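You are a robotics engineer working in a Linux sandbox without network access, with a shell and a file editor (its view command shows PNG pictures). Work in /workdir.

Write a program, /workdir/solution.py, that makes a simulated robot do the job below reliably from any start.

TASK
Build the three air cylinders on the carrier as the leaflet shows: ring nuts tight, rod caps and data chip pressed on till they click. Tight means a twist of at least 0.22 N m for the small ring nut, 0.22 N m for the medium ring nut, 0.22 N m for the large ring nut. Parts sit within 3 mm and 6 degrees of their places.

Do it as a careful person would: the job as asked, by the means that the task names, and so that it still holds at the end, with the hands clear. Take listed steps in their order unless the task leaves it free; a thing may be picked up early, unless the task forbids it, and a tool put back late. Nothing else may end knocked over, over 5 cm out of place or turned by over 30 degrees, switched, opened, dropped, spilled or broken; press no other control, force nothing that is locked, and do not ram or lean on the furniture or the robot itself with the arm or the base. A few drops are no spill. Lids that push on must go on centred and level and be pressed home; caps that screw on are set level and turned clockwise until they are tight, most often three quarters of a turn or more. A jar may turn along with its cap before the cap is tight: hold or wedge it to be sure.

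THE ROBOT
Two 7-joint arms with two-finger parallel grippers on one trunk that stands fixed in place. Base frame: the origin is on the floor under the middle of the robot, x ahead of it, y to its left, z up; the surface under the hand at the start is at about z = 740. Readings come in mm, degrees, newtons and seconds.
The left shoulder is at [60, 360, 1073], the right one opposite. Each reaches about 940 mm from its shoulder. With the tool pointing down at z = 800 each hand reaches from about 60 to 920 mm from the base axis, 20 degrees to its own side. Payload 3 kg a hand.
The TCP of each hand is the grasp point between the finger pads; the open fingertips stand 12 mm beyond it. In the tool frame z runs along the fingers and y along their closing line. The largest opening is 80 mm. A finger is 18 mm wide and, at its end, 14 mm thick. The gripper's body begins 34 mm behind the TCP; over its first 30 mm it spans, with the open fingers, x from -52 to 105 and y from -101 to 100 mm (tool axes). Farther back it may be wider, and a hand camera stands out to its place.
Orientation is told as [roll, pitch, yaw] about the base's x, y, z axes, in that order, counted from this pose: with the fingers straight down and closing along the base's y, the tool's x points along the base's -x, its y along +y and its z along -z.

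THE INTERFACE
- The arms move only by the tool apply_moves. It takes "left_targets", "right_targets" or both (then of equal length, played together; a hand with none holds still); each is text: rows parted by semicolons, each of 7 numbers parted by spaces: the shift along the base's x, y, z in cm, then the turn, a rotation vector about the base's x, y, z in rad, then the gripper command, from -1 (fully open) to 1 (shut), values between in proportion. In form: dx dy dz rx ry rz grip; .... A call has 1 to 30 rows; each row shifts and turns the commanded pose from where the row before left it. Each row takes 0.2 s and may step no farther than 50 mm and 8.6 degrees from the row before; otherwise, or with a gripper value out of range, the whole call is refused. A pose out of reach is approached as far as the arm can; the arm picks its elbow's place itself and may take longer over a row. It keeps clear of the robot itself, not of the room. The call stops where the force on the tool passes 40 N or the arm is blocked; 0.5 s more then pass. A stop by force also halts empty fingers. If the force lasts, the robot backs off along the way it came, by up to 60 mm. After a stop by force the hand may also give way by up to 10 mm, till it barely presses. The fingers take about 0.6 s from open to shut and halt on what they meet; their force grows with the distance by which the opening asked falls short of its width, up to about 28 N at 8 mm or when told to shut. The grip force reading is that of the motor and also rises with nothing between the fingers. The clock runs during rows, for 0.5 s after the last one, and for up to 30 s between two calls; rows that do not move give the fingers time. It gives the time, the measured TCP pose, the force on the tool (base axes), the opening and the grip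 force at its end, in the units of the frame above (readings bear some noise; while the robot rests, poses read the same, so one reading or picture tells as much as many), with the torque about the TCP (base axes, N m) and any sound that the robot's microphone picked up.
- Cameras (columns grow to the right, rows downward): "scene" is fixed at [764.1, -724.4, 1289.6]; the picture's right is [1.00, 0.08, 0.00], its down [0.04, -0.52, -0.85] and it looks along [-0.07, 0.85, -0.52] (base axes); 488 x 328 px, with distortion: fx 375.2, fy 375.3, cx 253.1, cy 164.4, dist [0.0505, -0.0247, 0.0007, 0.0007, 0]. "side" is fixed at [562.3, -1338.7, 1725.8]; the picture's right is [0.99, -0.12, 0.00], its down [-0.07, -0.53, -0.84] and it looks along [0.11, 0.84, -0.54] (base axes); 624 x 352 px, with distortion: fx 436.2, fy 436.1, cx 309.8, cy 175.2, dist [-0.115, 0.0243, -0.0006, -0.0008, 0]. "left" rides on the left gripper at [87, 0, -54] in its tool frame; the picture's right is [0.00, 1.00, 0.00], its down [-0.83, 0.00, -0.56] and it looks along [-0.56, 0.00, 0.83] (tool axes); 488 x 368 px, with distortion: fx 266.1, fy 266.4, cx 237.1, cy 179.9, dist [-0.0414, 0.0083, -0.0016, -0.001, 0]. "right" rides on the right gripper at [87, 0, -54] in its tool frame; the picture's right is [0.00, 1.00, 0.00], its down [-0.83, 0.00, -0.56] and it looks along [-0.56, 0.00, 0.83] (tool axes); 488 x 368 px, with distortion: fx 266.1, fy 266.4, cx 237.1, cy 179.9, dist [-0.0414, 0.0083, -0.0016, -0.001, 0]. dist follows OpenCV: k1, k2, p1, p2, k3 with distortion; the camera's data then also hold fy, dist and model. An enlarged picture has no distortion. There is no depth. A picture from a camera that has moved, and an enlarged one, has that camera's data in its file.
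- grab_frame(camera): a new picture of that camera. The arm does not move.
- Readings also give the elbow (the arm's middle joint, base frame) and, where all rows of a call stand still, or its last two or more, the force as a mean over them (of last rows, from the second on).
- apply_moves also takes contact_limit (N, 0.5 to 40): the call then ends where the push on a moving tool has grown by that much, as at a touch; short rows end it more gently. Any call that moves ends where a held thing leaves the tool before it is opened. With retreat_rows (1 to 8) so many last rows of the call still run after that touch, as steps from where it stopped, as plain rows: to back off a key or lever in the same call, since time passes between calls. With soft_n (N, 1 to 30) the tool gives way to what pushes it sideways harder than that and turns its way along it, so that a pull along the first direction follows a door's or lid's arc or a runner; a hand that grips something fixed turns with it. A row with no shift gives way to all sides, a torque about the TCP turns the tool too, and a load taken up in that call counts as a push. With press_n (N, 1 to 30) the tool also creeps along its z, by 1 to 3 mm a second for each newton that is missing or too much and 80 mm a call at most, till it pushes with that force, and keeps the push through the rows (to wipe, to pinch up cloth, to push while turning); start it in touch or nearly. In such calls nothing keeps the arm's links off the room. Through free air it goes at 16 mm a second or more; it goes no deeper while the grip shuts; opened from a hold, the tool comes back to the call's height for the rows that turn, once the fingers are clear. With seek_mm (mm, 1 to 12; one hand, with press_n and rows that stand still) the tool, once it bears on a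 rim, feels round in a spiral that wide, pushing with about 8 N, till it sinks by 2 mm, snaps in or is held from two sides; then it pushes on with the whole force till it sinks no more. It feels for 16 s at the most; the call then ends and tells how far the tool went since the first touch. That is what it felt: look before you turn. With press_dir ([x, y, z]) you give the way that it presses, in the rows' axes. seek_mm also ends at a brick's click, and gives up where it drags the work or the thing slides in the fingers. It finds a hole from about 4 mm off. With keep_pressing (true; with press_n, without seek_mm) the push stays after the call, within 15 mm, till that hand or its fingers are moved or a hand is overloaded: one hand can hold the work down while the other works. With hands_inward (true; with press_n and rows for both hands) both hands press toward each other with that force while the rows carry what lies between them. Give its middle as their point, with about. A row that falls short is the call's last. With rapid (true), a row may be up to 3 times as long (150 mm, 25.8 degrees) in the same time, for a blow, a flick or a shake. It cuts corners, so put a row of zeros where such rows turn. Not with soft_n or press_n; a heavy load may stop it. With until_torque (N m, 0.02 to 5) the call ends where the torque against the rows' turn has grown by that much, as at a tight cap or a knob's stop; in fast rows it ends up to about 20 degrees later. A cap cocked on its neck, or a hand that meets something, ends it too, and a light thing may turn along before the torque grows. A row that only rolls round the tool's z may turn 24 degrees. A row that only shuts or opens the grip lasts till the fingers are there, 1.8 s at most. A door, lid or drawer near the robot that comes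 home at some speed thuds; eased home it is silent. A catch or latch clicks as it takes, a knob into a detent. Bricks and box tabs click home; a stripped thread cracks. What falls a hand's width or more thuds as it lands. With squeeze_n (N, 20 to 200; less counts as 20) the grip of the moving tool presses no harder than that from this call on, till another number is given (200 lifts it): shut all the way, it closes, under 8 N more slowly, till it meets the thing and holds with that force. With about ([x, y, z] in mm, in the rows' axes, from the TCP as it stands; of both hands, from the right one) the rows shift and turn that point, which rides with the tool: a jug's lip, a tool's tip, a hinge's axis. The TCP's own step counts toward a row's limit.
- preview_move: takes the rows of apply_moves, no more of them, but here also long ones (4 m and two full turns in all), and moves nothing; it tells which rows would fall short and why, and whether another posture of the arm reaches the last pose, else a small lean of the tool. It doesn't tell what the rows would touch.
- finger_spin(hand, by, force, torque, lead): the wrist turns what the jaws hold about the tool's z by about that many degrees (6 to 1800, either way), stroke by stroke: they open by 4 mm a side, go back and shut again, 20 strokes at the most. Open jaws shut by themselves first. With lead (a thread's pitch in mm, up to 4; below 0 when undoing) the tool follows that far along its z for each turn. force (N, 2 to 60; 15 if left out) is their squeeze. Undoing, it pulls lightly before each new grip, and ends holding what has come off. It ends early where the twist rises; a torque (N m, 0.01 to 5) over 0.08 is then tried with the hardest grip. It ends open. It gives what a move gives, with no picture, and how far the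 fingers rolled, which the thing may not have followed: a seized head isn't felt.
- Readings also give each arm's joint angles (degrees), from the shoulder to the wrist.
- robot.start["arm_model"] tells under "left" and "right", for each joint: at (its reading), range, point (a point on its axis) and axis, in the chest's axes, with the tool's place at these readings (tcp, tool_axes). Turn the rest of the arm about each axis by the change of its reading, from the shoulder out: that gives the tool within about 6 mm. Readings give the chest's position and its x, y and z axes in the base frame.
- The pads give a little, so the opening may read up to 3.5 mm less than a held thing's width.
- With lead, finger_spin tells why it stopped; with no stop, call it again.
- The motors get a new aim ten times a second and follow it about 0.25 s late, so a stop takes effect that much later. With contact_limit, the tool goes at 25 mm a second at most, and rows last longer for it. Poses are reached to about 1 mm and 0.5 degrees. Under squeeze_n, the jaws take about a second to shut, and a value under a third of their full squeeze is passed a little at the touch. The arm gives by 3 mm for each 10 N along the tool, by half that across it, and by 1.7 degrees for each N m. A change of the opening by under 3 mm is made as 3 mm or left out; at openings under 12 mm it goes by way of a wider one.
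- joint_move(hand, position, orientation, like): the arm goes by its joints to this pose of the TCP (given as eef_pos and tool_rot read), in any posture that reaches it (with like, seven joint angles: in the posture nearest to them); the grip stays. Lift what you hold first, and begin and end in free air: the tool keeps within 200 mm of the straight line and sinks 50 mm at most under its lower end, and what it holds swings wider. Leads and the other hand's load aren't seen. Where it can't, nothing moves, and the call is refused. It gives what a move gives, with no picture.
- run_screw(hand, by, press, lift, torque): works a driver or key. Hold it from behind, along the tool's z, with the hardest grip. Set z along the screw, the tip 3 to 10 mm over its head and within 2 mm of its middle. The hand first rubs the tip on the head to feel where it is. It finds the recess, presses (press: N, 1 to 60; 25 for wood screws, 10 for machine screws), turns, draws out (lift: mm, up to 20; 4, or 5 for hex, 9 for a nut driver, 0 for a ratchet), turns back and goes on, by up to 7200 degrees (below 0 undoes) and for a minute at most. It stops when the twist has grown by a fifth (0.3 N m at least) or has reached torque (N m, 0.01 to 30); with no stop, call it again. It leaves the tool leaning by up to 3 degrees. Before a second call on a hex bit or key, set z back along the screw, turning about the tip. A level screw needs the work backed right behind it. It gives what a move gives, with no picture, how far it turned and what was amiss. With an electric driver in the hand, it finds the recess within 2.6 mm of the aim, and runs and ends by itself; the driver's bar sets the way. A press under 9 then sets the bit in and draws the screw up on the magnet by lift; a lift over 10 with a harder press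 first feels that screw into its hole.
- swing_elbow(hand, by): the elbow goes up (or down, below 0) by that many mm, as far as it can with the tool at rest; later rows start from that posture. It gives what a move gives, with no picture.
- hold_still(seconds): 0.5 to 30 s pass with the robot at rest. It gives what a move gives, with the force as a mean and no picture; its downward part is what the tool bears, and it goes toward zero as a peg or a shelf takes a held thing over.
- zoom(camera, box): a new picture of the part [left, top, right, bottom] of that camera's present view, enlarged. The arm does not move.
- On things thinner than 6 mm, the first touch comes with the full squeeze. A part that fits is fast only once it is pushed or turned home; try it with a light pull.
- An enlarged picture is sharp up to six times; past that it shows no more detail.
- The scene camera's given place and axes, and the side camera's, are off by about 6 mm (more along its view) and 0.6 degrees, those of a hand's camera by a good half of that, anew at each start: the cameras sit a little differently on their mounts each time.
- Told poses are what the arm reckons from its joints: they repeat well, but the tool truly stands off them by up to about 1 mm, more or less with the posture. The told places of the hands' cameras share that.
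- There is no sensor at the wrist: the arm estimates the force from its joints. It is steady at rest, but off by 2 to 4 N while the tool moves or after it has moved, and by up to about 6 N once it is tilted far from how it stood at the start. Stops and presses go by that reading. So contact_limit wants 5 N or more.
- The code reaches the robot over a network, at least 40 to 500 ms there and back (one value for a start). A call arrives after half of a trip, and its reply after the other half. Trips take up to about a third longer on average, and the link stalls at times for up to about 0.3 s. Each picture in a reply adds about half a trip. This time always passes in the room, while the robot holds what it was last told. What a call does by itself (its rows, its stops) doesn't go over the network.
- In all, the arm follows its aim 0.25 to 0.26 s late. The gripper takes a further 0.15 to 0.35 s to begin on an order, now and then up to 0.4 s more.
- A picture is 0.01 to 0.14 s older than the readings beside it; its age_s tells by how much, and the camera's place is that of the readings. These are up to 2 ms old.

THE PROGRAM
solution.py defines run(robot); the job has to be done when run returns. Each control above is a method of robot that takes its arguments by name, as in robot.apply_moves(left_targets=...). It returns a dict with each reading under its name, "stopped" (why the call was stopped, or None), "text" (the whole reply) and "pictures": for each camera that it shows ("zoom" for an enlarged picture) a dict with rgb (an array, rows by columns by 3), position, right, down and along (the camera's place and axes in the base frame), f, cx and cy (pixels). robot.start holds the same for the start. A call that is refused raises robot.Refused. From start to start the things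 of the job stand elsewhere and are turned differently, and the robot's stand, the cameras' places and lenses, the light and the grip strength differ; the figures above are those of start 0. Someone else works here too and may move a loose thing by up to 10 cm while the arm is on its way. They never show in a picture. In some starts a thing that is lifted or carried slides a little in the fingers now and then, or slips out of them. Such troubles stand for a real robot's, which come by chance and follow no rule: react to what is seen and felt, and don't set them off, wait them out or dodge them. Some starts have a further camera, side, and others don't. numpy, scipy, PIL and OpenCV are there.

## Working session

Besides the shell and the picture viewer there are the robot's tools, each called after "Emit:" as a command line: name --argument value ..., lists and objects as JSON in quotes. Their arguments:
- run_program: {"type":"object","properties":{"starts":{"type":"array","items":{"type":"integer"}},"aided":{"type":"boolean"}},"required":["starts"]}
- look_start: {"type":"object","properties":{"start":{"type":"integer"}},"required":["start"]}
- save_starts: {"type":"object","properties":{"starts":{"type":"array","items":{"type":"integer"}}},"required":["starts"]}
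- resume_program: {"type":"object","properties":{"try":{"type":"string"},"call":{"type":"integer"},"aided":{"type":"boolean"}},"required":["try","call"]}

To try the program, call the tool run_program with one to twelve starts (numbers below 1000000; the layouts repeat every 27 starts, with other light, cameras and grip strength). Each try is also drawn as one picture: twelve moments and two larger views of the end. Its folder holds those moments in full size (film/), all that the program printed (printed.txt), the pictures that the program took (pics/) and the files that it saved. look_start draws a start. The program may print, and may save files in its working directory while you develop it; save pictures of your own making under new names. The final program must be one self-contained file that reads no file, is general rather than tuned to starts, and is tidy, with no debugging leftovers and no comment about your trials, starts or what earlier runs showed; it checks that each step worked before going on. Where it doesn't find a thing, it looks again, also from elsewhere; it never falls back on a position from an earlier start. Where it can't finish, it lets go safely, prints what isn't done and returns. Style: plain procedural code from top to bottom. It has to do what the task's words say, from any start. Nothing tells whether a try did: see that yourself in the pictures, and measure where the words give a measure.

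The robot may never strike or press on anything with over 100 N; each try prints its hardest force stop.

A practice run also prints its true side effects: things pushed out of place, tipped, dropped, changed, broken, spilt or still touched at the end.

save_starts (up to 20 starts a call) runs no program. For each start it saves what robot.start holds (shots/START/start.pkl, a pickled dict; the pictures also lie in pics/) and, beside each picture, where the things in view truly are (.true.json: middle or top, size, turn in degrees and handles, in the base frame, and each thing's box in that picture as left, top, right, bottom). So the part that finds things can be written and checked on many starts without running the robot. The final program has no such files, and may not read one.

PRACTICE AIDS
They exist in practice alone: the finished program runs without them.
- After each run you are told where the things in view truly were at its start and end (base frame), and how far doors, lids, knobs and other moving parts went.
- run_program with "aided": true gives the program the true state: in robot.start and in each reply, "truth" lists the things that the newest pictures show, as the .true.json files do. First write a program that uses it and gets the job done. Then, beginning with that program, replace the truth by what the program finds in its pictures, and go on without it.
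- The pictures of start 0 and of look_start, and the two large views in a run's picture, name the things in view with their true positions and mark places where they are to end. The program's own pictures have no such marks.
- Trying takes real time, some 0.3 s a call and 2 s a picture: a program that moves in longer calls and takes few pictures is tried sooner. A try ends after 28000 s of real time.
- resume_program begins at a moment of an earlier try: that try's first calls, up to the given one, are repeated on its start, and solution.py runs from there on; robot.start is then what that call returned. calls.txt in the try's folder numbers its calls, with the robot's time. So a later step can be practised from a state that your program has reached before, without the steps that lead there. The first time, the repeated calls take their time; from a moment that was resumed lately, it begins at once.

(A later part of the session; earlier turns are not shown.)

```bash
cd /workdir && cat src/10_head.py src/20_vision.py
```

```text
"""Builds three air cylinders on their carrier, step by step as the leaflet shows.

The hand cameras are calibrated on the carrier and find every part by its known shape. The left
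hand fits the parts; one that it cannot take upright is first set down within its reach.
Lengths are in mm and angles in degrees. A hand's pose is [x, y, z, yaw, pitch]: the fingers always
close along a level line, and a positive pitch points them away from the camera's side.
"""
from types import SimpleNamespace

import cv2
import numpy as np
from scipy.optimize import least_squares
from scipy.spatial.transform import Rotation

# ---------------------------------------------------------------- the kit and the robot

SIZES = ("small", "medium", "large")
BORE = (12.5, 16.0, 20.0)
ROD = (5.0, 6.0, 8.0)
FOOT_TOP = 10.0
STEPS = ("barrel", "piston", "spring", "guide bush", "ring nut", "rod cap")

# Each colour is a weighting of red, green and blue; EITHER is a step in brightness of any sign.
BLUE, BLACK, RED, BRASS, GREEN, BRIGHT, EITHER = range(7)
WEIGHTS = np.array([[-.7, -.3, 1], [-.34, -.33, -.33], [1, -.5, -.5], [.8, .2, -1], [-.6, 1, -.4],
                    [.34, .33, .33], [.34, .33, .33]], np.float32)

# The carrier's frame has its origin on the table, under the middle pocket.
POCKETS = np.array([[0, 81.75], [0, 0], [0, -91.75]])
POCKET_HALF = (23.5, 27.0, 31.0)
SOCKET = np.array([-44.87, 41.85])
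PLATE_MIDDLE, PLATE_HALF = np.array([-9.0, -8.0]), np.array([54.0, 137.0])
PLATE_TOP, SOCKET_TOP, POCKET_TOP = 12.0, 18.5, 20.4

# The leaflet's frame has its origin at the middle of its lower edge.
LEAFLET_HALF, LEAFLET_LENGTH, LEAFLET_SLOPE = 219.0, 309.0, np.radians(60.4)

SHOULDER = {"left": np.array([60.0, 360, 1073]), "right": np.array([60.0, -360, 1073])}
UPPER_ARM, FOREARM = 327.0, 393.0
SIDE = {"left": 1, "right": -1}
OTHER = {"left": "right", "right": "left"}
LOOKOUTS = (("left", 640, 520, 0), ("left", 740, 420, 20), ("right", 690, -200, -15), ("right", 640, 0, 0),
            ("left", 520, 380, 0), ("right", 520, -240, 0), ("left", 600, 140, 0), ("left", 720, 600, -50),
            ("right", 700, -330, 50), ("left", 740, 250, 50), ("left", 700, 150, -50))
TOOL_DOWN = np.diag([-1.0, 1, -1])
UP = np.array([0.0, 0, 1])

world = SimpleNamespace()


class Trouble(Exception):
    """A step cannot be done."""


class Stuck(Trouble):
    """A part cannot be fitted the way it is held."""


class Lost(Trouble):
    """A part is not where it should be."""

    def __init__(self, part, how):
        super().__init__(f"the {part.name} {how}")
        self.part = part


def make_part(kind, size):
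    """A part's shape in its own frame, which has its origin under the middle of its foot.

    solid: stacked cylinders (radius, bottom, top). rings: (radius, height, colour, inward), with
    the way from the edge into that colour as (outward, upward). sides: (radius, bottom, top,
    colour). width and hold: the diameter that the fingers take, and the TCP's height on the part.
    tilts: the ways it can come to rest. waist: the height at which it is taken once it has toppled.
    """
    bore, rod, colour = BORE[size], ROD[size], (BLUE, BLACK, RED)[size]
    part = SimpleNamespace(kind=kind, size=size, name=f"{SIZES[size]} {kind}", colour=colour, foot=0.0,
                           inner=[], tilts=(0, 90, 180), waist=8.0, pos=None, axes=np.eye(3), fitted=False)
    if kind == "barrel":
        r = bore + 4
        part.foot, part.width, part.hold = bore + 4.9, 2 * r, 57.0
        part.tilts, part.waist = (0, 91), 42.0
        part.solid = [(r - .4, 0, 50), (r, 50, 62)]
        part.rings = []
        part.inner = [(r - .3, 50, colour, (0, -1)), (r - .27, 62, EITHER, (-1, 0)), (bore - .1, 60.8, BLACK, (-1, 0))]
        part.sides = [(r - .4, 11, 49, colour), (r + .15, 51, 61, EITHER)]
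    elif kind == "piston":
        r = bore - .4
        part.colour, part.width, part.hold = EITHER, 2 * rod, 88.0
        part.tilts, part.waist = (0, 90 + bearing([83, r - rod])), 60.0
        part.solid = [(r, 0, 12), (rod - .08, 12, 94.8), (rod - 1.25, 94.8, 96)]
        part.rings = [(rod - .08, 94.8, EITHER, (-1, -1))]
        part.inner = [(r + .4, 5.6, BLACK, (0, 1)), (r, 7.9, BLACK, (0, -1)), (r + .1, 12.2, EITHER, (-1, 0)),
                      (rod - 1.25, 96, EITHER, (-1, 0))]
        part.sides = [(rod - .08, 14, 94, EITHER)]
    elif kind == "spring":
        r = rod + 4.05
        part.width, part.hold = 2 * r, 33.0
        part.tilts, part.waist = (0, 90), 20.0
        part.solid = [(r, 2.2, 32.2)]
        part.rings = [(r, 2.2, colour, (-1, 1)), (r, 32.2, colour, (-1, -1))]
        part.sides = [(r, 3, 31, colour)]
    elif kind == "guide bush":
        r, boss = bore + 3.25, rod + 4.42
        part.colour, part.width, part.hold = BRASS, 2 * boss, 23.0
        part.tilts = (0, 90 + bearing([13, r - boss]), 180)
        part.solid = [(bore - .4, 0, 6), (r, 6, 9), (boss, 9, 22)]
        part.rings = [(r, 6, BRASS, (-1, 1)), (r, 9, BRASS, (-1, -1)), (boss, 22, BRASS, (-1, -1))]
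        part.inner = [(rod + .25, 22.1, BLACK, (-1, 0)), (rod + .25, -.1, BLACK, (-1, 0))]
        part.sides = [(boss, 10, 21, BRASS)]
    elif kind == "ring nut":
        r = bore + 8.2
        part.width, part.hold = 2 * r + .6, 21.0
        part.solid = [(r, .5, 16)]
        part.rings = [(r, .5, colour, (-1, 1)), (r, 16, colour, (-1, -1))]
        part.inner = [(rod + 5.6, 16.1, EITHER, (-1, 0)), (bore + 4.3, .4, EITHER, (-1, 0))]
        part.sides = [(r + .05, 1, 15, colour)]
    elif kind == "rod cap":
        r = rod + 3.96
        part.width, part.hold = 2 * r, 17.0
        part.solid = [(r, 0, 15), (r - 1.8, 15, 17)]
        part.rings = [(r, 0, colour, (-1, 1)), (r, 15, colour, (-1, -1)), (r - 1.8, 17, colour, (-1, -1))]
        part.inner = [(rod + .2, -.1, EITHER, (-1, 0))]
        part.sides = [(r, 1, 14, colour)]
    else:
        part.name, part.colour, part.width, part.hold = kind, GREEN, 18.0, 20.5
        part.solid = [(8.93, 1.2, 16), (8.2, 16, 17)]
        part.rings = [(8.93, 1.2, GREEN, (-1, 1)), (8.93, 16, GREEN, (-1, -1)), (8.2, 17, GREEN, (-1, -1))]
        part.sides = [(8.93, 2, 15, GREEN)]
    part.height = part.solid[-1][2]
    part.radius = max(max(r for r, _, _ in part.solid), part.foot * np.sqrt(2))
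    return part


def make_fixture(kind, pos, yaw):
    """The carrier or the leaflet."""
    return SimpleNamespace(kind=kind, name=kind, pos=pos, axes=about_z(yaw), height=2 * POCKET_TOP, radius=120.0,
                           fitted=False)


# ---------------------------------------------------------------- geometry

def unit(v):
    return v / (np.linalg.norm(v, axis=-1, keepdims=True) + 1e-12)


def turn(rotvec):
    return Rotation.from_rotvec(rotvec, degrees=True).as_matrix()


def about_z(angle):
    c, s = np.cos(np.radians(angle)), np.sin(np.radians(angle))
    return np.array([[c, -s, 0], [s, c, 0], [0, 0, 1]])


def bearing(v):
    return np.degrees(np.arctan2(v[1], v[0]))


def wrap(angle, period=360.0):
    return (angle + period / 2) % period - period / 2


def tool_axes(pose):
    return about_z(pose[3]) @ turn([0, -pose[4], 0]) @ TOOL_DOWN


def middle(part):
    return part.pos + part.axes[:, 2] * part.height / 2


def upright(part):
    return part.axes[2, 2] > .97


def underside(part, axes):
    """How far the part reaches below its origin when it is turned so."""
    slant = np.hypot(axes[0, 2], axes[1, 2])
    return max(r * slant - z * axes[2, 2] for r, *ends in part.solid + [(part.foot, 0, 0)] for z in ends)


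def resting(part, tilt, heading):
    """The pose of a part at rest, seen from the spot under its middle: (pos, axes)."""
    axes = about_z(heading) @ turn([0, tilt, 0])
    return np.array([*(-axes[:2, 2] * part.height / 2), underside(part, axes)]), axes


def apart(a, b):
    return np.linalg.norm((a - b)[..., :2], axis=-1)


def on_carrier(xy, height):
    return world.carrier.pos + world.carrier.axes @ np.array([xy[0], xy[1], height])


def cuts_box(low, high, a, b):
    """Which of the segments from a to b pass through an upright box."""
    d = np.where(np.abs(b - a) < 1e-9, 1e-9, b - a)
    t0, t1 = (np.asarray(low) - a) / d, (np.asarray(high) - a) / d
    return np.maximum(np.minimum(t0, t1).max(-1), 0) < np.minimum(np.maximum(t0, t1).min(-1), 1)


def cuts_part(part, a, b, grow=0.0):
    """Which of the segments from a to b, in the part's frame, pass through it."""
    a, b = np.broadcast_arrays(a, b)
    d = np.where(np.abs(b - a) < 1e-9, 1e-9, b - a)
    nearest = -(a[..., :2] * d[..., :2]).sum(-1) / (d[..., :2] ** 2).sum(-1)
    hit = np.zeros(a.shape[:-1], bool)
    for r, bottom, top in part.solid:
        t0, t1 = (bottom - grow - a[..., 2]) / d[..., 2], (top + grow - a[..., 2]) / d[..., 2]
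        t0, t1 = np.maximum(np.minimum(t0, t1), 0), np.minimum(np.maximum(t0, t1), 1)
        t = np.minimum(np.maximum(nearest, t0), t1)[..., None]
        hit |= (t0 < t1) & (((a[..., :2] + t * d[..., :2]) ** 2).sum(-1) < (r + grow) ** 2)
    if part.foot:
        half = part.foot + grow
        hit |= cuts_box([-half, -half, .9 - grow], [half, half, FOOT_TOP + grow], a, b)
    return hit


def finger_boxes(opening):
    """Both fingers as boxes (low corner, high corner) in the tool's frame."""
    h = opening / 2
    one = [([-9, h, -6.3], [9, h + 14.5, 12.2]), ([-10, h + 7, -15], [10, h + 21, -6.3]),
           ([-11, h + 11, -22], [11, h + 25, -15]), ([-11, h, -34], [11, h + 27, -22])]
    return one + [([lo[0], -hi[1], lo[2]], [hi[0], -lo[1], hi[2]]) for lo, hi in one]


# ---------------------------------------------------------------- pictures

def make_view(picture, hand):
    """A hand camera's picture together with the hand's state at that moment."""
    view = SimpleNamespace(rgb=picture["rgb"], hand=hand, opening=opening_of(hand), dist=picture.get("dist"),
                           f=np.array([picture["f"], picture.get("fy", picture["f"])]),
                           centre=np.array([picture["cx"], picture["cy"]]) - .5)
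    view.tcp, view.tool = tool_of(hand)
    view.eye, view.axes = mounted(view, world.mount[hand])
    return view


def told_mount(picture, hand):
    """The camera's place and rotation vector in the tool's frame, as the robot tells them."""
    tcp, tool = tool_of(hand)
    axes = np.array([picture["right"], picture["down"], picture["along"]], float)
    return np.concatenate([(picture["position"] - tcp) @ tool,
                           Rotation.from_matrix(tool.T @ axes.T).as_rotvec(degrees=True)])


def mounted(view, mount):
    return view.tcp + view.tool @ mount[:3], (view.tool @ turn(mount[3:6])).T


def project(view, points, camera=None):
    eye, axes = camera or (view.eye, view.axes)
    p = (points - eye) @ axes.T
    xy = p[..., :2] / np.maximum(p[..., 2:], 1.0)
    if view.dist is not None:
        k1, k2, p1, p2, k3 = view.dist
        x, y = np.moveaxis(np.clip(xy, -1.5, 1.5), -1, 0)
        r = x * x + y * y
        g = 1 + r * (k1 + r * (k2 + r * k3))
        xy = np.stack([x * g + 2 * p1 * x * y + p2 * (r + 2 * x * x),
                       y * g + p1 * (r + 2 * y * y) + 2 * p2 * x * y], -1)
    return xy * view.f + view.centre


def in_picture(view, pixels, border=3):
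    rows, columns = view.rgb.shape[:2]
    return ((pixels >= border) & (pixels < np.array([columns, rows]) - 1 - border)).all(-1)


def pixels_per_mm(view, point):
    return view.f[0] / max((point - view.eye) @ view.axes[2], 20.0)


def sample(image, pixels):
    flat = pixels.reshape(-1, 2).astype(np.float32)
    padded = np.pad(flat, ((0, -len(flat) % 1024 or 1024), (0, 0))).reshape(-1, 1024, 2)
    values = cv2.remap(image, padded, None, cv2.INTER_LINEAR, borderMode=cv2.BORDER_REPLICATE)
    return values.reshape(-1, *image.shape[2:])[:len(flat)].reshape(pixels.shape[:-1] + image.shape[2:])


def grab(hand):
    return make_view(world.robot.grab_frame(camera=hand)["pictures"][hand], hand)


def zoom(hand, box):
    reply = world.robot.zoom(camera=hand, box=[int(round(v)) for v in box])
    return make_view(reply["pictures"]["zoom"], hand)


def look_at(hand, point, radius):
    """An enlarged picture of what lies within the radius of a point."""
    whole = make_view(world.lens[hand], hand)
    size = np.array(whole.rgb.shape[1::-1], float)
    half = size * np.clip(radius * pixels_per_mm(whole, point) / size[1], 1 / 11, 1 / 2)
    centre = np.clip(project(whole, point), half, size - half)
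    return zoom(hand, [*(centre - half), *(centre + half)])


# ---------------------------------------------------------------- outlines

def edge_rows(points, tangents, inward, colour):
    """Edge samples as rows: point, tangent, the way into the colour, and the colour."""
    rows = np.empty((len(points), 10))
    rows[:, :3], rows[:, 3:6], rows[:, 6:9], rows[:, 9] = points, tangents, inward, colour
    return rows


def line_edge(a, b, inward, colour, spacing):
    a, b = np.array(a, float), np.array(b, float)
    count = max(2, int(np.linalg.norm(b - a) / spacing))
    return edge_rows(np.linspace(a, b, count), unit(b - a), inward, colour)


def ring_edge(r, z, colour, inward, spacing):
    a = np.linspace(0, 2 * np.pi, max(12, int(2 * np.pi * r / spacing)), endpoint=False)
    out = np.stack([np.cos(a), np.sin(a), 0 * a], 1)
    return edge_rows(r * out + z * UP, np.cross(UP, out), inward[0] * out + inward[1] * UP, colour)


def square_edge(half, z, colour, rise, spacing):
    sides = [about_z(a) for a in (0, 90, 180, 270)]
    return np.vstack([line_edge(s @ [half, 1.5 - half, z], s @ [half, half - 1.5, z], s @ [-1, 0, rise],
                                colour, spacing) for s in sides])


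def hidden(view, points, part):
    """Which of a part's points lie behind a finger or another part, as the camera sees them."""
    eye, ends = (view.eye - view.tcp) @ view.tool, (points - view.tcp) @ view.tool
    result = np.zeros(points.shape[:-1], bool)
    for low, high in finger_boxes(view.opening):
        result |= cuts_box(np.array(low) - .7, np.array(high) + .7, eye, ends)
    for other in world.parts:
        if other.name != part.name and other.pos is not None:
            result |= cuts_part(other, (view.eye - other.pos) @ other.axes, (points - other.pos) @ other.axes, .4)
    return result


def own_outline(part, eye, spacing):
    """The edges that a part shows to an eye at that place in its frame."""
    contour = [ring_edge(*ring, spacing) for ring in part.rings]
    for r, bottom, top, colour in part.sides:
        spread = np.degrees(np.arccos(min(1.0, r / (np.hypot(eye[0], eye[1]) + 1e-6))))
        for sign in (-1, 1):
            out = about_z(bearing(eye) + sign * spread)[:, 0]
            contour.append(line_edge(r * out + bottom * UP, r * out + top * UP, -out, colour, spacing))
    if part.foot:
        contour += [square_edge(part.foot, z, part.colour, rise, spacing) for z, rise in ((.9, 1), (FOOT_TOP, -1))]
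        for x, y in ((1, 1), (1, -1), (-1, 1), (-1, -1)):
            corner = part.foot * np.array([x, y, 0])
            contour.append(line_edge(corner + 1.5 * UP, corner + 9 * UP, [-x, -y, 0], part.colour, spacing))
    contour = np.vstack(contour)
    ray = unit(contour[:, :3] - eye)
    across = unit(np.cross(contour[:, 3:6], ray))
    beside = contour[:, :3] - .25 * across * np.sign((across * contour[:, 6:9]).sum(1))[:, None]
    contour = contour[~cuts_part(part, eye, beside + 150 * ray)]
    if not part.inner:
        return contour
    inner = np.vstack([ring_edge(*ring, spacing) for ring in part.inner])
    lifted = inner[:, :3] + np.where(inner[:, 2:3] > part.height - 1.5, 1.3, 0) * UP
    return np.vstack([contour, inner[~cuts_part(part, eye, lifted, -.1)]])


def shown_edges(part, eye, spacing):
    if part.kind == "carrier":
        return carrier_outline(eye, 2 * spacing)
    return leaflet_outline(3 * spacing) if part.kind == "leaflet" else own_outline(part, eye, spacing)


def outline(part, pos, axes, view, spacing=1.2):
    """The part's edges that this view can show, in the part's frame."""
    edges = shown_edges(part, (view.eye - pos) @ axes, spacing)
    points = pos + edges[:, :3] @ axes.T
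    seen = in_picture(view, project(view, points)) & ~hidden(view, points, part)
    if part.fitted:
        seen &= points[:, 2] > world.table + POCKET_TOP
    return edges[seen]


def leaflet_outline(spacing):
    """The dark panel and the coloured figures in the leaflet's lowest row, in its frame."""
    corners = np.array([[11, -14, 0], [11, -196, 0], [82, -196, 0], [82, -14, 0]], float)
    edges = [line_edge(a, b, corners.mean(0) - (a + b) / 2, BLACK, 2 * spacing)
             for a, b in zip(corners, np.roll(corners, 1, 0))]
    for up, left, r, colour in ((50, -45, 13, BLUE), (50, -159, 18, RED), (55, 146, 9, BLUE), (50, 67, 11, RED)):
        edges.append(ring_edge(r, 0, colour, (-1, 0), spacing))
        edges[-1][:, :2] += up, left
    edges.append(line_edge([1, -210, 0], [1, 210, 0], [1, 0, 0], BRIGHT, 4 * spacing))
    edges, lean = np.vstack(edges), turn([0, -np.degrees(LEAFLET_SLOPE), 0])
    edges[:, :9] = (edges[:, :9].reshape(-1, 3) @ lean.T).reshape(-1, 9)
    return edges


def carrier_outline(eye, spacing):
    """The pockets' bright rims and the socket's dark outline, in the carrier's frame."""
    edges = []
    for xy, half in zip(POCKETS, POCKET_HALF):
        rim = square_edge(half, POCKET_TOP, BRIGHT, 0, spacing)
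        rim[:, :2] += xy
        edges.append(rim)
    ring = ring_edge(12.3, SOCKET_TOP, BLACK, (-1, 0), spacing / 2)
    ring[:, :2] += SOCKET
    return np.vstack(edges + [ring[((eye - ring[:, :3]) * ring[:, 6:9]).sum(1) > 5]])


# ---------------------------------------------------------------- fitting outlines to pictures

def colour_planes(view, blur, part=None):
    """The picture as one plane per colour; a spring's coils are closed up to a solid shape."""
    planes = cv2.GaussianBlur(view.rgb.astype(np.float32), (0, 0), .8) @ WEIGHTS.T
    if part is not None and part.kind == "spring":
        width = int(4.5 * pixels_per_mm(view, middle(part))) | 1
        disc = cv2.getStructuringElement(cv2.MORPH_ELLIPSE, (width, width))
        planes[..., part.colour] = cv2.morphologyEx(planes[..., part.colour].copy(), cv2.MORPH_CLOSE, disc)
    return cv2.GaussianBlur(planes, (0, 0), blur)


def pick_plane(planes, pixels, colours):
    """Each edge's own colour at its pixels; the edges run along the pixels' first axis."""
    values = np.empty(pixels.shape[:-1], np.float32)
    for colour in np.unique(colours):
        values[colours == colour] = sample(np.ascontiguousarray(planes[..., int(colour)]), pixels[colours == colour])
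    return values


def edge_frames(edges, to_pixels):
    """Where the edges fall in the picture, their direction there, and their inward normal."""
    pixels = to_pixels(edges[:, :3])
    along = unit(to_pixels(edges[:, :3] + .1 * edges[:, 3:6]) - pixels)
    normal = along[:, ::-1] * [1, -1]
    inward = ((to_pixels(edges[:, :3] + .1 * edges[:, 6:9]) - pixels) * normal).sum(1)
    return pixels, along, normal * np.where(inward < 0, -1, 1)[:, None]


def trace_edges(planes, edges, to_pixels, reach):
    """The picture's edge nearest to each model edge, within reach (pixels), and whether there is one."""
    pixels, along, normal = edge_frames(edges, to_pixels)
    steps = np.arange(-reach - 1, reach + 1.01, .5)
    grid = (pixels[:, None, None] + normal[:, None, None] * steps[:, None, None]
            + along[:, None, None] * np.array([-2, 0, 2])[:, None])
    profile = pick_plane(planes, grid, edges[:, 9]).mean(2)
    slope, steps = profile[:, 2:] - profile[:, :-2], steps[1:-1]
    slope = np.where(edges[:, 9:] == EITHER, np.abs(slope), slope)
    grain = np.median(np.abs(planes[::7, 1::7] - planes[::7, :-1:7]), (0, 1))
    floor = np.maximum(1.2, 4 * grain)[edges[:, 9].astype(int), None]
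    peak = np.zeros(slope.shape, bool)
    peak[:, 1:-1] = (slope[:, 1:-1] >= slope[:, 2:]) & (slope[:, 1:-1] > slope[:, :-2]) & (slope[:, 1:-1] > floor)
    merit = peak * np.abs(slope) ** .7 * np.exp(-.5 * (steps / (.8 * reach)) ** 2)
    row, k = np.arange(len(edges)), np.clip(merit.argmax(1), 1, len(steps) - 2)
    a, b, c = slope[row, k - 1], slope[row, k], slope[row, k + 1]
    offset = steps[k] + .25 * np.clip((a - c) / np.minimum(a - 2 * b + c, -1e-6), -1, 1)
    return pixels + normal * offset[:, None], normal, peak[row, k]


def refine(targets, x, prior, spread, reaches):
    """Fits parameters so that model edges fall on the pictures' edges.

    Each target is (planes, pixels per mm, edges_for(x), pixels_for(x, points)). Gives the parameters
    and the share of the model's edges that were found where they belong.
    """
    support = 0.0
    for reach in reaches:
        found, total = [], 0
        for planes, scale, edges_for, pixels_for in targets:
            edges = edges_for(x)
            total += len(edges)
            if len(edges):
                hit, normal, ok = trace_edges(planes, edges, lambda p: pixels_for(x, p), max(2.5, reach * scale))
                found.append((pixels_for, edges[ok, :3], hit[ok], normal[ok] / max(reach * scale / 4, .6)))
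        if sum(len(f[1]) for f in found) < 12:
            return x, 0.0

        def misses(y):
            return np.concatenate([((f(y, p) - hit) * normal).sum(1) for f, p, hit, normal in found])

        def residuals(y):
            m = misses(y)
            return np.concatenate([np.sign(m) * np.sqrt(np.log1p(m * m)) * .4, (y - prior) / spread])

        x = least_squares(residuals, x, diff_step=None, x_scale=np.minimum(spread, 1.0), max_nfev=12).x
        support = (np.abs(misses(x)) < 2.2).sum() / total
    return x, support


def edge_scores(planes, edges, to_pixels, pixel_sets, contrast):
    """How well the edges are borne out at each of several sets of pixels (edges by sets by 2)."""
    normal = edge_frames(edges, to_pixels)[2][:, None]
    slope = (pick_plane(planes, pixel_sets + normal, edges[:, 9])
             - pick_plane(planes, pixel_sets - normal, edges[:, 9])) / contrast
    slope = np.where(edges[:, 9:] == EITHER, np.abs(slope) - .1, np.maximum(slope, 0))
    return (slope / (1 + np.abs(slope))).mean(0)


def fit_part(part, views, spread, frame=None, pivot=None):
    """The part's pose that best explains the views, near its present one: (pos, axes, support).

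    spread tells how far it may have shifted along, and turned about, the frame's three axes.
    """
    frame = np.eye(3) if frame is None else frame
    pivot = part.pos if pivot is None else pivot
    spread = np.array(spread, float)

    def placed(x):
        rotation = turn(frame @ x[3:])
        return pivot + rotation @ (part.pos - pivot) + frame @ x[:3], rotation @ part.axes

    def pixels_in(view):
        def pixels_for(x, points):
            pos, axes = placed(x)
            return project(view, pos + points @ axes.T)
        return pixels_for

    x = np.zeros(6)
    sweep = max(part.radius, part.height / 2 * np.linalg.norm(np.cross(part.axes[:, 2], frame[:, 2])))
    lever = np.array([1, 1, 1] + [57.3 / max(part.height, 25) * 1.5] * 2 + [57.3 / sweep])
    free = max((spread / lever > .5).sum(), 1)
    step = max(.8, (np.prod(np.maximum(4 * spread / lever, 1)) / min(24 ** free, 14000)) ** (1 / free))
    ranges = [np.arange(-int(2 * s / d), int(2 * s / d) + 1) * d for s, d in zip(spread, step * lever)]
    trials = np.stack(np.meshgrid(*ranges), -1).reshape(-1, 6)
    if len(trials) > 1:
        rotations = Rotation.from_rotvec(trials[:, 3:] @ frame.T, degrees=True).as_matrix()
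        scores = -.004 * ((trials / spread) ** 2).sum(1)
        for view in views:
            edges = outline(part, part.pos, part.axes, view, 2.5)
            blur = max(.8, .5 * step * pixels_per_mm(view, middle(part)))
            planes, arms = colour_planes(view, blur, part), part.pos + edges[:, :3] @ part.axes.T - pivot
            for some in np.array_split(np.arange(len(trials)), 1 + len(trials) // 1000) if len(edges) else ():
                points = pivot + np.einsum("tij,ej->eti", rotations[some], arms) + trials[some, :3] @ frame.T
                scores[some] += edge_scores(planes, edges, lambda p: pixels_in(view)(x, p), project(view, points),
                                            25 / (blur + 1)) / len(views)
        x = trials[scores.argmax()]
    targets = [(colour_planes(view, .7, part), pixels_per_mm(view, middle(part)),
                lambda y, view=view: outline(part, *placed(y), view), pixels_in(view)) for view in views]
    x, support = refine(targets, x, np.zeros(6), spread, (1.5 * step, 1.0, .7, .6))
    return (*placed(x), support)
```

```bash
cd /workdir && cat src/30_motion.py src/40_plan.py
```

```text
# ---------------------------------------------------------------- moving the arms

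def reading(hand, name):
    return np.array(world.reply[f"{hand}_{name}"], float)


def opening_of(hand):
    return float(reading(hand, "grip_width"))


def tool_of(hand):
    rotation = Rotation.from_euler("xyz", reading(hand, "tool_rot"), degrees=True)
    return reading(hand, "eef_pos"), rotation.as_matrix() @ TOOL_DOWN


def as_pose(hand, tcp, tool):
    """The pose of a tool near the present one, with the yaw counted on past half a turn."""
    yaw = world.yaw[hand] + wrap(bearing(tool[:, 1]) - 90 - world.yaw[hand])
    return np.array([*tcp, yaw, np.degrees(np.arctan2(tool[:, 2] @ about_z(yaw)[:, 0], -tool[2, 2]))])


def pose_of(hand):
    return as_pose(hand, *tool_of(hand))


def aim_of(hand):
    return as_pose(hand, *world.aim[hand])


def raised(pose, by):
    return pose + np.array([0, 0, by, 0, 0])


def take_reply(hand, reply, astray=False):
    """Notes a reply, and the pose that the next rows will count from."""
    world.reply = reply
    world.heard += [line for line in reply["text"].splitlines() if line.startswith("heard")]
    (tcp, tool), (aim, axes) = tool_of(hand), world.aim[hand]
    free = np.linalg.norm(reading(hand, "wrist_force")) < 5.5
    if astray or reply["stopped"] or (free and (np.linalg.norm(tcp - aim) > 2 or np.abs(tool - axes).max() > .025)):
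        world.aim[hand] = (tcp, tool)


def rows_for(hand, poses):
    """The argument that takes a hand through the poses, one row each."""
    rows, (tcp, tool) = [], world.aim[hand]
    for pose in poses:
        spin = Rotation.from_matrix(tool_axes(pose) @ tool.T).as_rotvec()
        rows.append([*(pose[:3] - tcp) / 10, *spin, 1 - world.opening[hand] / 40])
        tcp, tool = pose[:3], tool_axes(pose)
    return {f"{hand}_targets": "; ".join(" ".join(f"{v:.5f}" for v in row) for row in rows)}


def send(hand, poses, **options):
    """Plays one row per pose. Gives why the arm stopped early, or None."""
    for first in range(0, len(poses), 24):
        some = leg(aim_of(hand), poses[first], 45, 8) + poses[first + 1:first + 24]
        reply = world.robot.apply_moves(**rows_for(hand, some), **options)
        world.aim[hand], world.yaw[hand] = (some[-1][:3], tool_axes(some[-1])), some[-1][3]
        take_reply(hand, reply, "press_n" in options)
        part = world.held[hand]
        if part is not None and opening_of(hand) < .55 * part.span:
            world.held[hand] = None
            part.pos, part.axes = carried(pose_of(hand), part.grip)
            raise Lost(part, "slipped out of the fingers")
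        if world.reply["stopped"]:
            return world.reply["stopped"]
    return None


def leg(start, end, step=36.0, swing=6.5):
    """Poses along a straight line, eased in and out."""
    change = end - start
    length = max(np.linalg.norm(change[:3]) / step, np.hypot(change[3], change[4]) / swing)
    count = int(np.ceil(length))
    weights = np.ones(max(count, 1)) if count < 2 else np.array([.4, *np.ones(count - 1), .45, .15])
    return list(start + np.outer(np.cumsum(weights) / weights.sum(), change))


def move(hand, *waypoints, step=36.0, **options):
    """Moves through the waypoints. Gives why the arm stopped early, or None."""
    poses = [aim_of(hand)]
    for waypoint in waypoints:
        poses += leg(poses[-1], np.array(waypoint, float), step)
    return send(hand, poses[1:] + poses[-1:], **options)


def set_fingers(hand, opening):
    """Opens the fingers to that width, or shuts them on what lies between them."""
    world.opening[hand] = float(np.clip(opening, 0, 80))
    row = f"0 0 0 0 0 0 {1 - world.opening[hand] / 40:.4f}"
    take_reply(hand, world.robot.apply_moves(**{f"{hand}_targets": row}))


# ---------------------------------------------------------------- room for the hand

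def box_surface(low, high, spacing):
    lines = [np.linspace(a, b, int(np.ceil((b - a) / spacing)) + 1) for a, b in zip(low, high)]
    grid = np.stack(np.meshgrid(*lines), -1).reshape(-1, 3)
    return grid[((grid == low) | (grid == high)).any(1)]


BODY = np.vstack([box_surface(low, high, spacing) for low, high, spacing in (
    ([-19, -98, -42], [19, 98, -34], 7), ([-25, -104, -70], [25, 104, -42], 9),
    ([-32, -104, -125], [32, 104, -70], 14), ([-53, -16, -85], [-29, 16, -43], 8),
    ([28, -8, -102], [80, 8, -66], 9), ([75, -17, -86], [115, 17, -58], 8), ([82, -17, -58], [104, 17, -46], 8),
    ([-46, -46, -260], [46, 46, -102], 16))])


def wrist_of(hand, pose):
    """The wrist's middle: 207 mm behind the TCP and 88 mm off the tool's axis, toward the shoulder."""
    axis = tool_axes(pose)[:, 2]
    back = pose[:3] - 207 * axis
    toward = SHOULDER[hand] - back
    return back + 88 * unit(toward - axis * (toward @ axis))


def stretch(hand, pose):
    return np.linalg.norm(wrist_of(hand, pose) - SHOULDER[hand])


def forearm_slope(hand, pose):
    """The forearm's angle from the vertical, with the elbow up."""
    length, drop = stretch(hand, pose), (SHOULDER[hand] - wrist_of(hand, pose))[2]
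    at_wrist = np.arccos((length ** 2 + FOREARM ** 2 - UPPER_ARM ** 2) / (2 * length * FOREARM))
    return np.degrees(np.arccos(drop / length) - at_wrist) - 12


def winding(hand, pose):
    """Roughly the last joint's angle in this pose."""
    return SIDE[hand] * (pose[3] - bearing(pose[:3] - SHOULDER[hand]))


def strain(hand, pose):
    """How awkward a pose is for the arm; infinite where it is out of reach."""
    length, wound = stretch(hand, pose), winding(hand, pose)
    outward, sideways = pose[4] * np.cos(np.radians(wound)), abs(pose[4] * np.sin(np.radians(wound)))
    if not (330 < length < 716 and -201 < wound < 100 - .7 * sideways and outward > -48):
        return np.inf
    bend = forearm_slope(hand, pose) - outward
    awkward = abs(wound) / 60 + abs(pose[4]) / 8 + (sideways + max(0.0, -outward)) / 12 + max(0.0, length - 705) / 3
    return awkward + max(0.0, -bend) / 3 if bend > -24 else np.inf


def hand_points(hand, pose, opening):
    """Points all over the fingers, the hand, the wrist and the lower side of the forearm."""
    fingers = [box_surface(low, high, 5) for low, high in finger_boxes(opening)]
    points = pose[:3] + np.vstack(fingers + [BODY]) @ tool_axes(pose).T
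    wrist = wrist_of(hand, pose)
    along = unit(SHOULDER[hand] - wrist)
    across = unit(np.cross(along, UP))
    angle, length = np.meshgrid(np.linspace(-1.6, 1.6, 13), np.arange(-45, 260, 15.0))
    arm = (wrist + length.reshape(-1, 1) * along + 85 * np.sin(angle).reshape(-1, 1) * across
           - 58 * np.cos(angle).reshape(-1, 1) * UP)
    return np.vstack([points, arm])


def columns_of(part):
    """A part as upright columns that stand on the table: rows of x, y, radius and top."""
    solid = part.solid + ([(part.foot * 1.4, 0, FOOT_TOP)] if part.foot else [])
    slant = np.sqrt(max(0.0, 1 - part.axes[2, 2] ** 2))
    rows = []
    for r, bottom, top in solid:
        for z in np.linspace(bottom, top, 2 + int(slant * (top - bottom) / 6)):
            centre = part.pos + z * part.axes[:, 2]
            rows.append([centre[0], centre[1], r, centre[2] + r * slant])
    return np.array(rows[1::2] if slant < .05 and part.axes[2, 2] > 0 else rows)


def obstacles(*leave_out):
    kept = [p for p in world.parts if p.pos is not None and not any(p is q for q in leave_out)]
    return np.vstack([columns_of(p) for p in kept] + [np.zeros((0, 4))])


def leaflet_gap(points):
    if world.leaflet is None:
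        return np.full(len(points), np.inf)
    back, across, height = ((points - world.leaflet.pos) @ world.leaflet.axes).T
    sheet = height * np.cos(LEAFLET_SLOPE) - back * np.sin(LEAFLET_SLOPE)
    return np.max([np.abs(across) - LEAFLET_HALF, sheet, height - LEAFLET_LENGTH * np.sin(LEAFLET_SLOPE)], 0)


def carrier_gap(points):
    local = (points - world.carrier.pos) @ world.carrier.axes
    blocks = [(PLATE_MIDDLE, PLATE_HALF, PLATE_TOP), (SOCKET, 12.3, SOCKET_TOP)]
    blocks += [(xy, half, POCKET_TOP) for xy, half in zip(POCKETS, POCKET_HALF)]
    return np.min([np.maximum((np.abs(local[:, :2] - xy) - half).max(1), local[:, 2] - top)
                   for xy, half, top in blocks], 0)


def clearance(points, columns, far=30.0):
    """The least gap between the points and the parts, the carrier and the leaflet."""
    gap = min(far, leaflet_gap(points).min() - 2)
    points = points[points[:, 2] < max(columns[:, 3].max(initial=0), world.table + POCKET_TOP) + far]
    if not len(points):
        return gap
    low, high = points.min(0) - far, points.max(0) + far
    near = columns[((columns[:, :2] + columns[:, 2:3] > low[:2]) & (columns[:, :2] - columns[:, 2:3] < high[:2])).all(1)
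                   & (columns[:, 3] > low[2])]
    aside = np.hypot(points[:, 0, None] - near[:, 0], points[:, 1, None] - near[:, 1]) - near[:, 2]
    gap = np.maximum(aside, points[:, 2, None] - near[:, 3]).min(initial=gap)
    return min(gap, carrier_gap(points).min())


def part_points(part, pos, axes):
    """Points round a part's rims, were it placed so."""
    solid = part.solid + ([(part.foot * 1.4, 0, FOOT_TOP)] if part.foot else [])
    rims = [ring_edge(r, z, 0, (0, 0), 6)[:, :3] for r, bottom, top in solid
            for z in np.linspace(bottom, top, 2 + int((top - bottom) / 12))]
    return pos + np.vstack(rims) @ axes.T


def carried(pose, grip):
    """Where a held part is when the hand stands in this pose: (pos, axes)."""
    tool = tool_axes(pose)
    return pose[:3] + tool @ grip[0], tool @ grip[1]


def travel_clearance(hand, poses, columns):
    part = world.held[hand]
    gaps = []
    for pose in poses:
        points = hand_points(hand, pose, max(opening_of(hand), world.opening[hand]))
        if part is not None:
            points = np.vstack([points, part_points(part, *carried(pose, part.grip))])
        gaps.append(min(clearance(points, columns), points[:, 2].min() - world.table))
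    return min(gaps)


def within_reach(hand, pose):
    """The pose, drawn in toward the shoulder as far as the arm needs it."""
    pose = pose.copy()
    while stretch(hand, pose) > 714:
        pose[:2] -= 2 * unit(pose[:2] - SHOULDER[hand][:2])
    return pose


def route(hand, goal):
    """Waypoints across to the goal, as low as is safe; the hand makes wide turns with its fingers down."""
    start, columns = aim_of(hand), obstacles(world.held[hand])
    turns = np.array([start[3:], goal[3:]])
    if abs(goal[3] - start[3]) > 45:
        turns = np.array([start[3:], [start[3], 0], [goal[3], 0], goal[3:]])
    turned = np.cumsum([0, *np.linalg.norm(np.diff(turns, axis=0), axis=1) + 1e-6])
    share = np.linspace(0, 1, 2 + int(max(apart(goal, start) / 18, turned[-1] / 9)))
    line = start + share[:, None] * (goal - start)
    line[:, 3:] = np.stack([np.interp(share * turned[-1], turned, angle) for angle in turns.T], 1)
    lowest = goal[2] if world.held[hand] is None else min(start[2], goal[2])
    for pull in (0, 60, 130):
        for height in np.arange(lowest, world.table + 330, 15):
            poses = line.copy()
            poses[:, 2] = np.maximum(poses[:, 2], height)
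            poses[:, 0] -= pull * np.sin(np.pi * share)
            poses = [poses[0]] + [within_reach(hand, p) for p in poses[1:-1]] + [poses[-1]]
            need = min(18.0, travel_clearance(hand, [raised(poses[0], 40), raised(poses[-1], 40)], columns) - 1)
            if need > 0 and all(travel_clearance(hand, [p], columns) >= need for p in poses):
                return poses
    raise Trouble(f"no free way for the {hand} hand")


def in_reach(hand, *goals):
    """Asks the robot whether the arm gets to the first goal on its route, and straight on to the others."""
    try:
        across = route(hand, goals[0])
    except Trouble:
        return False
    poses = across[:-1:1 + len(across) // 20] + across[-1:] + list(goals)
    return "fall short" not in world.robot.preview_move(**rows_for(hand, poses))["text"]


def travel(hand, goal):
    """Takes the hand to a pose over whatever stands in between."""
    goal = np.array(goal, float)
    start, across = aim_of(hand), np.array(route(hand, goal))
    poses = leg(start, across[0]) if across[0, 2] > start[2] + .5 else []
    steps = np.diff(across, axis=0)
    effort = np.maximum(np.linalg.norm(steps[:, :3], axis=1) / 38, np.hypot(steps[:, 3], steps[:, 4]) / 7)
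    done = np.concatenate([[0], np.cumsum(effort + 1e-6)])
    marks = np.array(leg(np.zeros(5), np.array([done[-1], 0, 0, 0, 0]), 1.0))[:, 0]
    poses += list(np.stack([np.interp(marks, done, column) for column in across.T], 1))
    if across[-1, 2] > goal[2] + .5:
        poses += leg(across[-1], goal)
    stopped = send(hand, poses + [goal])
    if stopped:
        raise Trouble(f"the {hand} arm was stopped on its way ({stopped})")


def parking(hand):
    return np.array([470, 500 * SIDE[hand], world.table + 280, 0, 0])


def park(hand):
    """Takes a hand out of the other one's way."""
    if np.linalg.norm(aim_of(hand)[:3] - parking(hand)[:3]) > 20:
        travel(hand, parking(hand))
```

```bash
cd /workdir && cat src/45_calib.py src/47_survey.py
```

```text
# ---------------------------------------------------------------- calibrating the hand cameras

def pad_outline(opening):
    """The dark pads' lower and outer edges on the camera's side, in the tool's frame."""
    h = opening / 2
    return np.vstack([edge for s in (1, -1) for edge in (
        line_edge([7.5, s * (h + 1.5), 10.6], [7.5, s * (h + 8), 10.6], [0, 0, -1], BLACK, .5),
        line_edge([8.75, s * (h + 9.5), -3], [7.6, s * (h + 9.6), 9], [0, -s, 0], BLACK, 1))])


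def solve_mount(views, pad_view):
    """How the camera sits, from views of the carrier and of the pads: (mount, carrier, support)."""
    carrier, told = world.carrier, world.mount[pad_view.hand]
    rows, seen, yaws = [], [], []
    for view in views:
        pos, axes, support = fit_part(carrier, [view], (6, 6, 5, .01, .01, .6), pivot=middle(carrier))
        if support > .5:
            rows.append(np.hstack([-view.tool, np.eye(3)]))
            seen.append(pos - carrier.pos)
            yaws.append(bearing(axes[:, 0]))
    if len(rows) < 3:
        return None, None, 0.0
    first = np.linalg.lstsq(np.vstack(rows + [np.diag([.02] * 5 + [.2])]), np.concatenate(seen + [np.zeros(6)]),
                            rcond=None)[0]

    def placed(x):
        return carrier.pos + x[6:9], about_z(x[9])

    def carrier_target(view):
        def pixels_for(x, points):
            return project(view, placed(x)[0] + points @ placed(x)[1].T, mounted(view, x))
        return (colour_planes(view, .7), pixels_per_mm(view, carrier.pos),
                lambda x: outline(carrier, *placed(x), view), pixels_for)

    def pad_pixels(x, points):
        return project(pad_view, pad_view.tcp + (points + [0, x[10], 0]) @ pad_view.tool.T, mounted(pad_view, x))

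    prior = np.array([*told, 0, 0, 0, np.median(yaws), 0])
    x = prior + np.array([*first[:3], 0, 0, 0, *first[3:], 0, 0])
    spread = np.array([4, 4, 4, .6, .6, .6, 30, 30, 5, 5, 1])
    targets = [carrier_target(view) for view in views]
    x, _ = refine(targets, x, np.concatenate([x[:3], prior[3:]]), spread, (2.0, 1.2))
    pad_edges, pad_planes = pad_outline(pad_view.opening), colour_planes(pad_view, .7)
    rise = np.arange(-12, 12.1, .4)[:, None] * np.array([0, 0, -1, 0, 0, 0, 0, 0, 1, 0, 0])
    pixel_sets = np.stack([pad_pixels(x + r, pad_edges[:, :3]) for r in rise], 1)
    scores = edge_scores(colour_planes(pad_view, 2.0), pad_edges, lambda p: pad_pixels(x, p), pixel_sets, 20)
    x = x + rise[scores.argmax()]
    targets.append((pad_planes, pixels_per_mm(pad_view, pad_view.tcp), lambda x: pad_edges, pad_pixels))
    x, support = refine(targets, x, prior, spread, (1.5, 1.0, .7, .6))
    return x[:6], make_fixture("carrier", placed(x)[0], x[9]), support


def calibrate(hand):
    """Looks at the carrier from three sides and works out how the hand's camera sits."""
    side, views = SIDE[hand], []
    world.opening[hand] = 44.0
    offset = np.array([-35.0, 0]) if hand == "left" else np.array([-85.0, -85])
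    for yaw in (0, 65 * side, -65 * side):
        pose = within_reach(hand, np.array([*on_carrier(offset, 145), yaw, 0]))
        travel(hand, pose)
        spots = ([-12, 45], [0, -50]) if hand == "left" else ([-5, -45],)
        views += [look_at(hand, on_carrier(xy, POCKET_TOP), 62) for xy in spots]
        if yaw == 0:
            pad_view = look_at(hand, pose[:3] - 5 * UP, 32)
    mount, carrier, support = solve_mount(views, pad_view)
    if support < .6:
        raise Trouble(f"the {hand} camera could not be calibrated on the carrier")
    world.mount[hand], world.carrier, world.table = mount, carrier, carrier.pos[2]


# ---------------------------------------------------------------- finding things

def table_spots(xs, ys, step):
    x, y = np.meshgrid(np.arange(*xs, step), np.arange(*ys, step))
    return np.stack([x.ravel(), y.ravel(), np.full(x.size, world.table)], 1)


def open_picture(view):
    """1 where the picture shows the table's scene, 0 where the fingers cover it."""
    mask = np.ones(view.rgb.shape[:2], np.float32)
    for low, high in finger_boxes(view.opening):
        corners = box_surface(np.array(low) - 1.5, np.array(high) + 1.5, 99)
        pixels = project(view, view.tcp + corners @ view.tool.T).astype(np.int32)
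        cv2.fillConvexPoly(mask, cv2.convexHull(pixels), 0)
    return cv2.copyMakeBorder(mask[2:-2, 2:-2], 2, 2, 2, 2, cv2.BORDER_CONSTANT, value=0)


def scan(view, edges, eye, spots, yaws, gap):
    """How well the view bears the edges out at each spot, turned there by its yaw."""
    across = unit(np.cross(edges[:, 3:6], edges[:, :3] - eye))
    across *= np.where((across * edges[:, 6:9]).sum(1) < 0, -gap, gap)[:, None]
    pairs = np.stack([edges[:, :3] + across, edges[:, :3] - across], 1).astype(np.float32)
    planes, mask = colour_planes(view, .5), open_picture(view)
    contrast = .3 * np.percentile(planes[..., BRIGHT], 70)
    scores, keep = np.zeros(len(spots)), np.arange(len(spots))
    for stride in (max(1, len(edges) // 11), 1):
        colours = edges[::stride, 9]
        x, y, z = np.moveaxis(pairs[::stride, :, None], -1, 0)
        for some in np.array_split(keep, 1 + len(keep) * len(colours) // 150000):
            c, s = np.cos(np.radians(yaws[some])), np.sin(np.radians(yaws[some]))
            pixels = project(view, np.stack([x * c - y * s, x * s + y * c, z + 0 * c], -1) + spots[some])
            values = pick_plane(planes, pixels, colours)
            step = (values[:, 0] - values[:, 1]) / contrast
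            step = np.where(colours[:, None] == EITHER, np.abs(step), step)
            scores[some] = (np.tanh(step) * sample(mask, pixels[:, 0])).mean(0)
        if stride > 1:
            keep = np.argsort(-scores)[:max(1500, len(spots) // 25)]
            scores[:] = 0
    return scores


def find_fixture(kind, views, xs, step):
    """The carrier or the leaflet, or None if the views do not show it."""
    spots, turns = table_spots(xs, (-300, 550), step), np.arange(-30, 31, step / 2)
    spots, yaws = np.repeat(spots, len(turns), 0), np.tile(turns, len(spots))
    thing, eye = make_fixture(kind, spots[0], 0), np.array([-300.0, 0, 330])
    scores = sum(scan(view, shown_edges(thing, eye, 4), eye, spots, yaws, .5 * step) for view in views)
    thing = make_fixture(kind, spots[scores.argmax()], yaws[scores.argmax()])
    thing.pos, thing.axes, support = fit_part(thing, views, (5, 5, .01, .01, .01, 2))
    return thing if scores.max() > .25 and support > .4 else None


def proposals(view, part, spots, tilt):
    """The likeliest poses in a view of a part that rests at that tilt: (score, pos, axes)."""
    stand_in, eye = make_part(part.kind, part.size), np.array([220.0, 0, 330])
    stand_in.foot = stand_in.foot if tilt else 0.0
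    facing, gap = bearing((view.eye - spots).T), 1.2 if part.kind == "piston" else 2.0
    headings = np.arange(0, 360, 6 if part.height > 50 else 15) if tilt % 180 else np.zeros(1)
    scores = []
    for heading in headings:
        pos, axes = resting(part, tilt, heading)
        edges = own_outline(stand_in, (eye - pos) @ axes, 4.0 if part.radius > 14 else 2.5)
        edges[:, :9] = (edges[:, :9].reshape(-1, 3) @ axes.T).reshape(-1, 9)
        edges[:, :3] += pos
        scores.append(scan(view, edges, eye, spots, facing, gap))
    yaws, scores, found = facing + headings[np.argmax(scores, 0)], np.max(scores, 0), []
    for _ in range(3):
        best = scores.argmax()
        pos, axes = resting(part, tilt, yaws[best])
        found.append((scores[best], spots[best] + pos, axes))
        scores[apart(spots, spots[best]) < 22] = 0
    return found


def recognise(view, part, place, tilt):
    """Tries the part near that place in a close-up: (support, pos, axes)."""
    spots = table_spots(place[0] + np.array([-24, 25]), place[1] + np.array([-24, 25]), 1.5)
    trial = make_part(part.kind, part.size)
    _, trial.pos, trial.axes = proposals(view, part, spots, tilt)[0]
    swing = 4 if tilt % 180 else 23 if part.foot else .01
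    pos, axes, support = fit_part(trial, [view], (1.2, 1.2, .01, .01, .01, swing), pivot=middle(trial))
    return support, pos, axes


def missing():
    return [part for part in world.parts if part.pos is None]


def loose():
    """The parts that are neither fitted nor held."""
    return [part for part in world.parts if not part.fitted and all(part is not p for p in world.held.values())]


def taken(place, *leave_out):
    """Whether a known part stands at that place."""
    known = obstacles(*leave_out)
    return (apart(known[:, :2], place[:2]) < known[:, 2] + 3).any()


def open_spots(view):
    """Places on the table that the view shows and where a loose part may stand."""
    spots = table_spots((500, 1020), (-420, 720), 2.5)
    spots = spots[in_picture(view, project(view, spots))]
    back = (spots - world.leaflet.pos) @ world.leaflet.axes[:, 0]
    sight = view.eye + (spots - view.eye) * np.array([.55, .7, .85, 1])[:, None, None]
    covered = (back > -5) & (leaflet_gap(sight.reshape(-1, 3)).reshape(4, -1) < 8).any(0)
    return spots[~covered & (carrier_gap(spots) > 6)]


def find_parts(hand, toppled=False):
    """Looks for the missing parts from where the hand is; they stand upright unless they may have toppled."""
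    view, ways, dark = grab(hand), 3 if toppled else 1, (BLACK, EITHER)
    spots = open_spots(view)
    ranked = [(score, part, pos + axes[:, 2] * part.height / 2) for part in missing() for tilt in part.tilts[:ways]
              for score, pos, axes in proposals(view, part, spots, tilt)]
    for score, part, place in sorted(ranked, key=lambda r: -r[0]):
        if score < (.08 if part.kind == "piston" else .2) or part.pos is not None or taken(place):
            continue
        close = look_at(hand, place, max(part.radius + .35 * part.height + 14, 42))
        rivals = [p for p in loose() if p.colour == part.colour or p.colour in dark and part.colour in dark]
        support, pos, axes, winner = max(((*recognise(close, p, place, tilt), p) for p in rivals
                                          for tilt in p.tilts[:ways]), key=lambda r: r[0])
        sure = support > (.82 if winner.kind == "rod cap" or winner.pos is not None else .7)
        if sure and not taken(pos + axes[:, 2] * winner.height / 2, winner):
            winner.pos, winner.axes = pos, axes


def look_out(hand, x, y, yaw=0.0):
    world.opening[hand] = 80.0
    travel(hand, within_reach(hand, np.array([x, y, world.table + 270, yaw, 0])))


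def search(lookouts, toppled=False):
    """Looks round the table from one place after another until every part is found."""
    for hand, x, y, yaw in lookouts:
        if missing():
            park(OTHER[hand])
            look_out(hand, x, y, yaw)
            find_parts(hand, toppled)
    if missing():
        raise Trouble(f"the {missing()[0].name} is nowhere to be seen")


def close_up(hand, part, margin):
    return look_at(hand, middle(part), part.radius + part.height * .35 + margin + 4)


def spot_part(hand, part, shift=3.0, swing=23.0):
    """Looks at a resting part from where the hand is and corrects its pose. Gives whether it is there."""
    swing = min(swing, 4) if abs(part.axes[2, 2]) < .97 else swing if part.foot else .01
    view = close_up(hand, part, 2.5 * shift)
    pos, axes, support = fit_part(part, [view], (shift, shift, .01, .01, .01, swing), pivot=middle(part))
    if support > .45:
        part.pos, part.axes = pos, axes
    return support > .45


def look_round(place):
    """Checks the loose parts round a place from above, and looks for all that are missing."""
    x, y, _ = place
    hand = "left" if y > -20 else "right"
    near = [(hand, max(x - back, 470), y + aside, yaw)
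            for back, aside, yaw in ((100, 0, 0), (60, 80, -40), (60, -80, 40))]
    park(OTHER[hand])
    look_out(*near[0])
    for part in loose():
        if part.pos is not None and apart(part.pos, place) < 150 and not spot_part(hand, part):
            part.pos = None
    search(near + list(LOOKOUTS), True)


def find_again(part):
    """Looks for a lost part, first round the place where it was last."""
    place, part.pos, part.fitted = part.pos, None, False
    for hand in SIDE:
        pose = aim_of(hand)
        if pose[2] < world.table + 150:
            move(hand, within_reach(hand, raised(pose, world.table + 150 - pose[2])))
    look_round(place)


def survey():
    """Finds the carrier, calibrates both cameras on it, and finds the leaflet and the parts."""
    world.carrier = find_fixture("carrier", [grab("left")], (600, 920), 4.0)
    for x, y in ((600, 200), (640, 60), (640, 380)):
        if world.carrier is None:
            send("right", leg(aim_of("right"), parking("right")))
            send("left", leg(aim_of("left"), np.array([x, y, world.table + 270, 0, 0])))
            world.carrier = find_fixture("carrier", [grab("left")], (600, 920), 4.0)
    if world.carrier is None:
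        raise Trouble("the carrier is nowhere to be seen")
    park("left")
    calibrate("right")
    look_out("right", 590, -130)
    calibrate("left")
    views = [grab("right")]
    for x, y in ((600, 300), (680, 170), (680, 420)):
        if world.leaflet is None:
            look_out("left", x, y)
            views.append(grab("left"))
            world.leaflet = find_fixture("leaflet", views, (760, 1100), 6.0)
    if world.leaflet is None:
        raise Trouble("the leaflet is nowhere to be seen")
    find_parts("right")
    find_parts("left")
    search(LOOKOUTS)
    world.front = min(part.pos[0] for part in world.parts)
```

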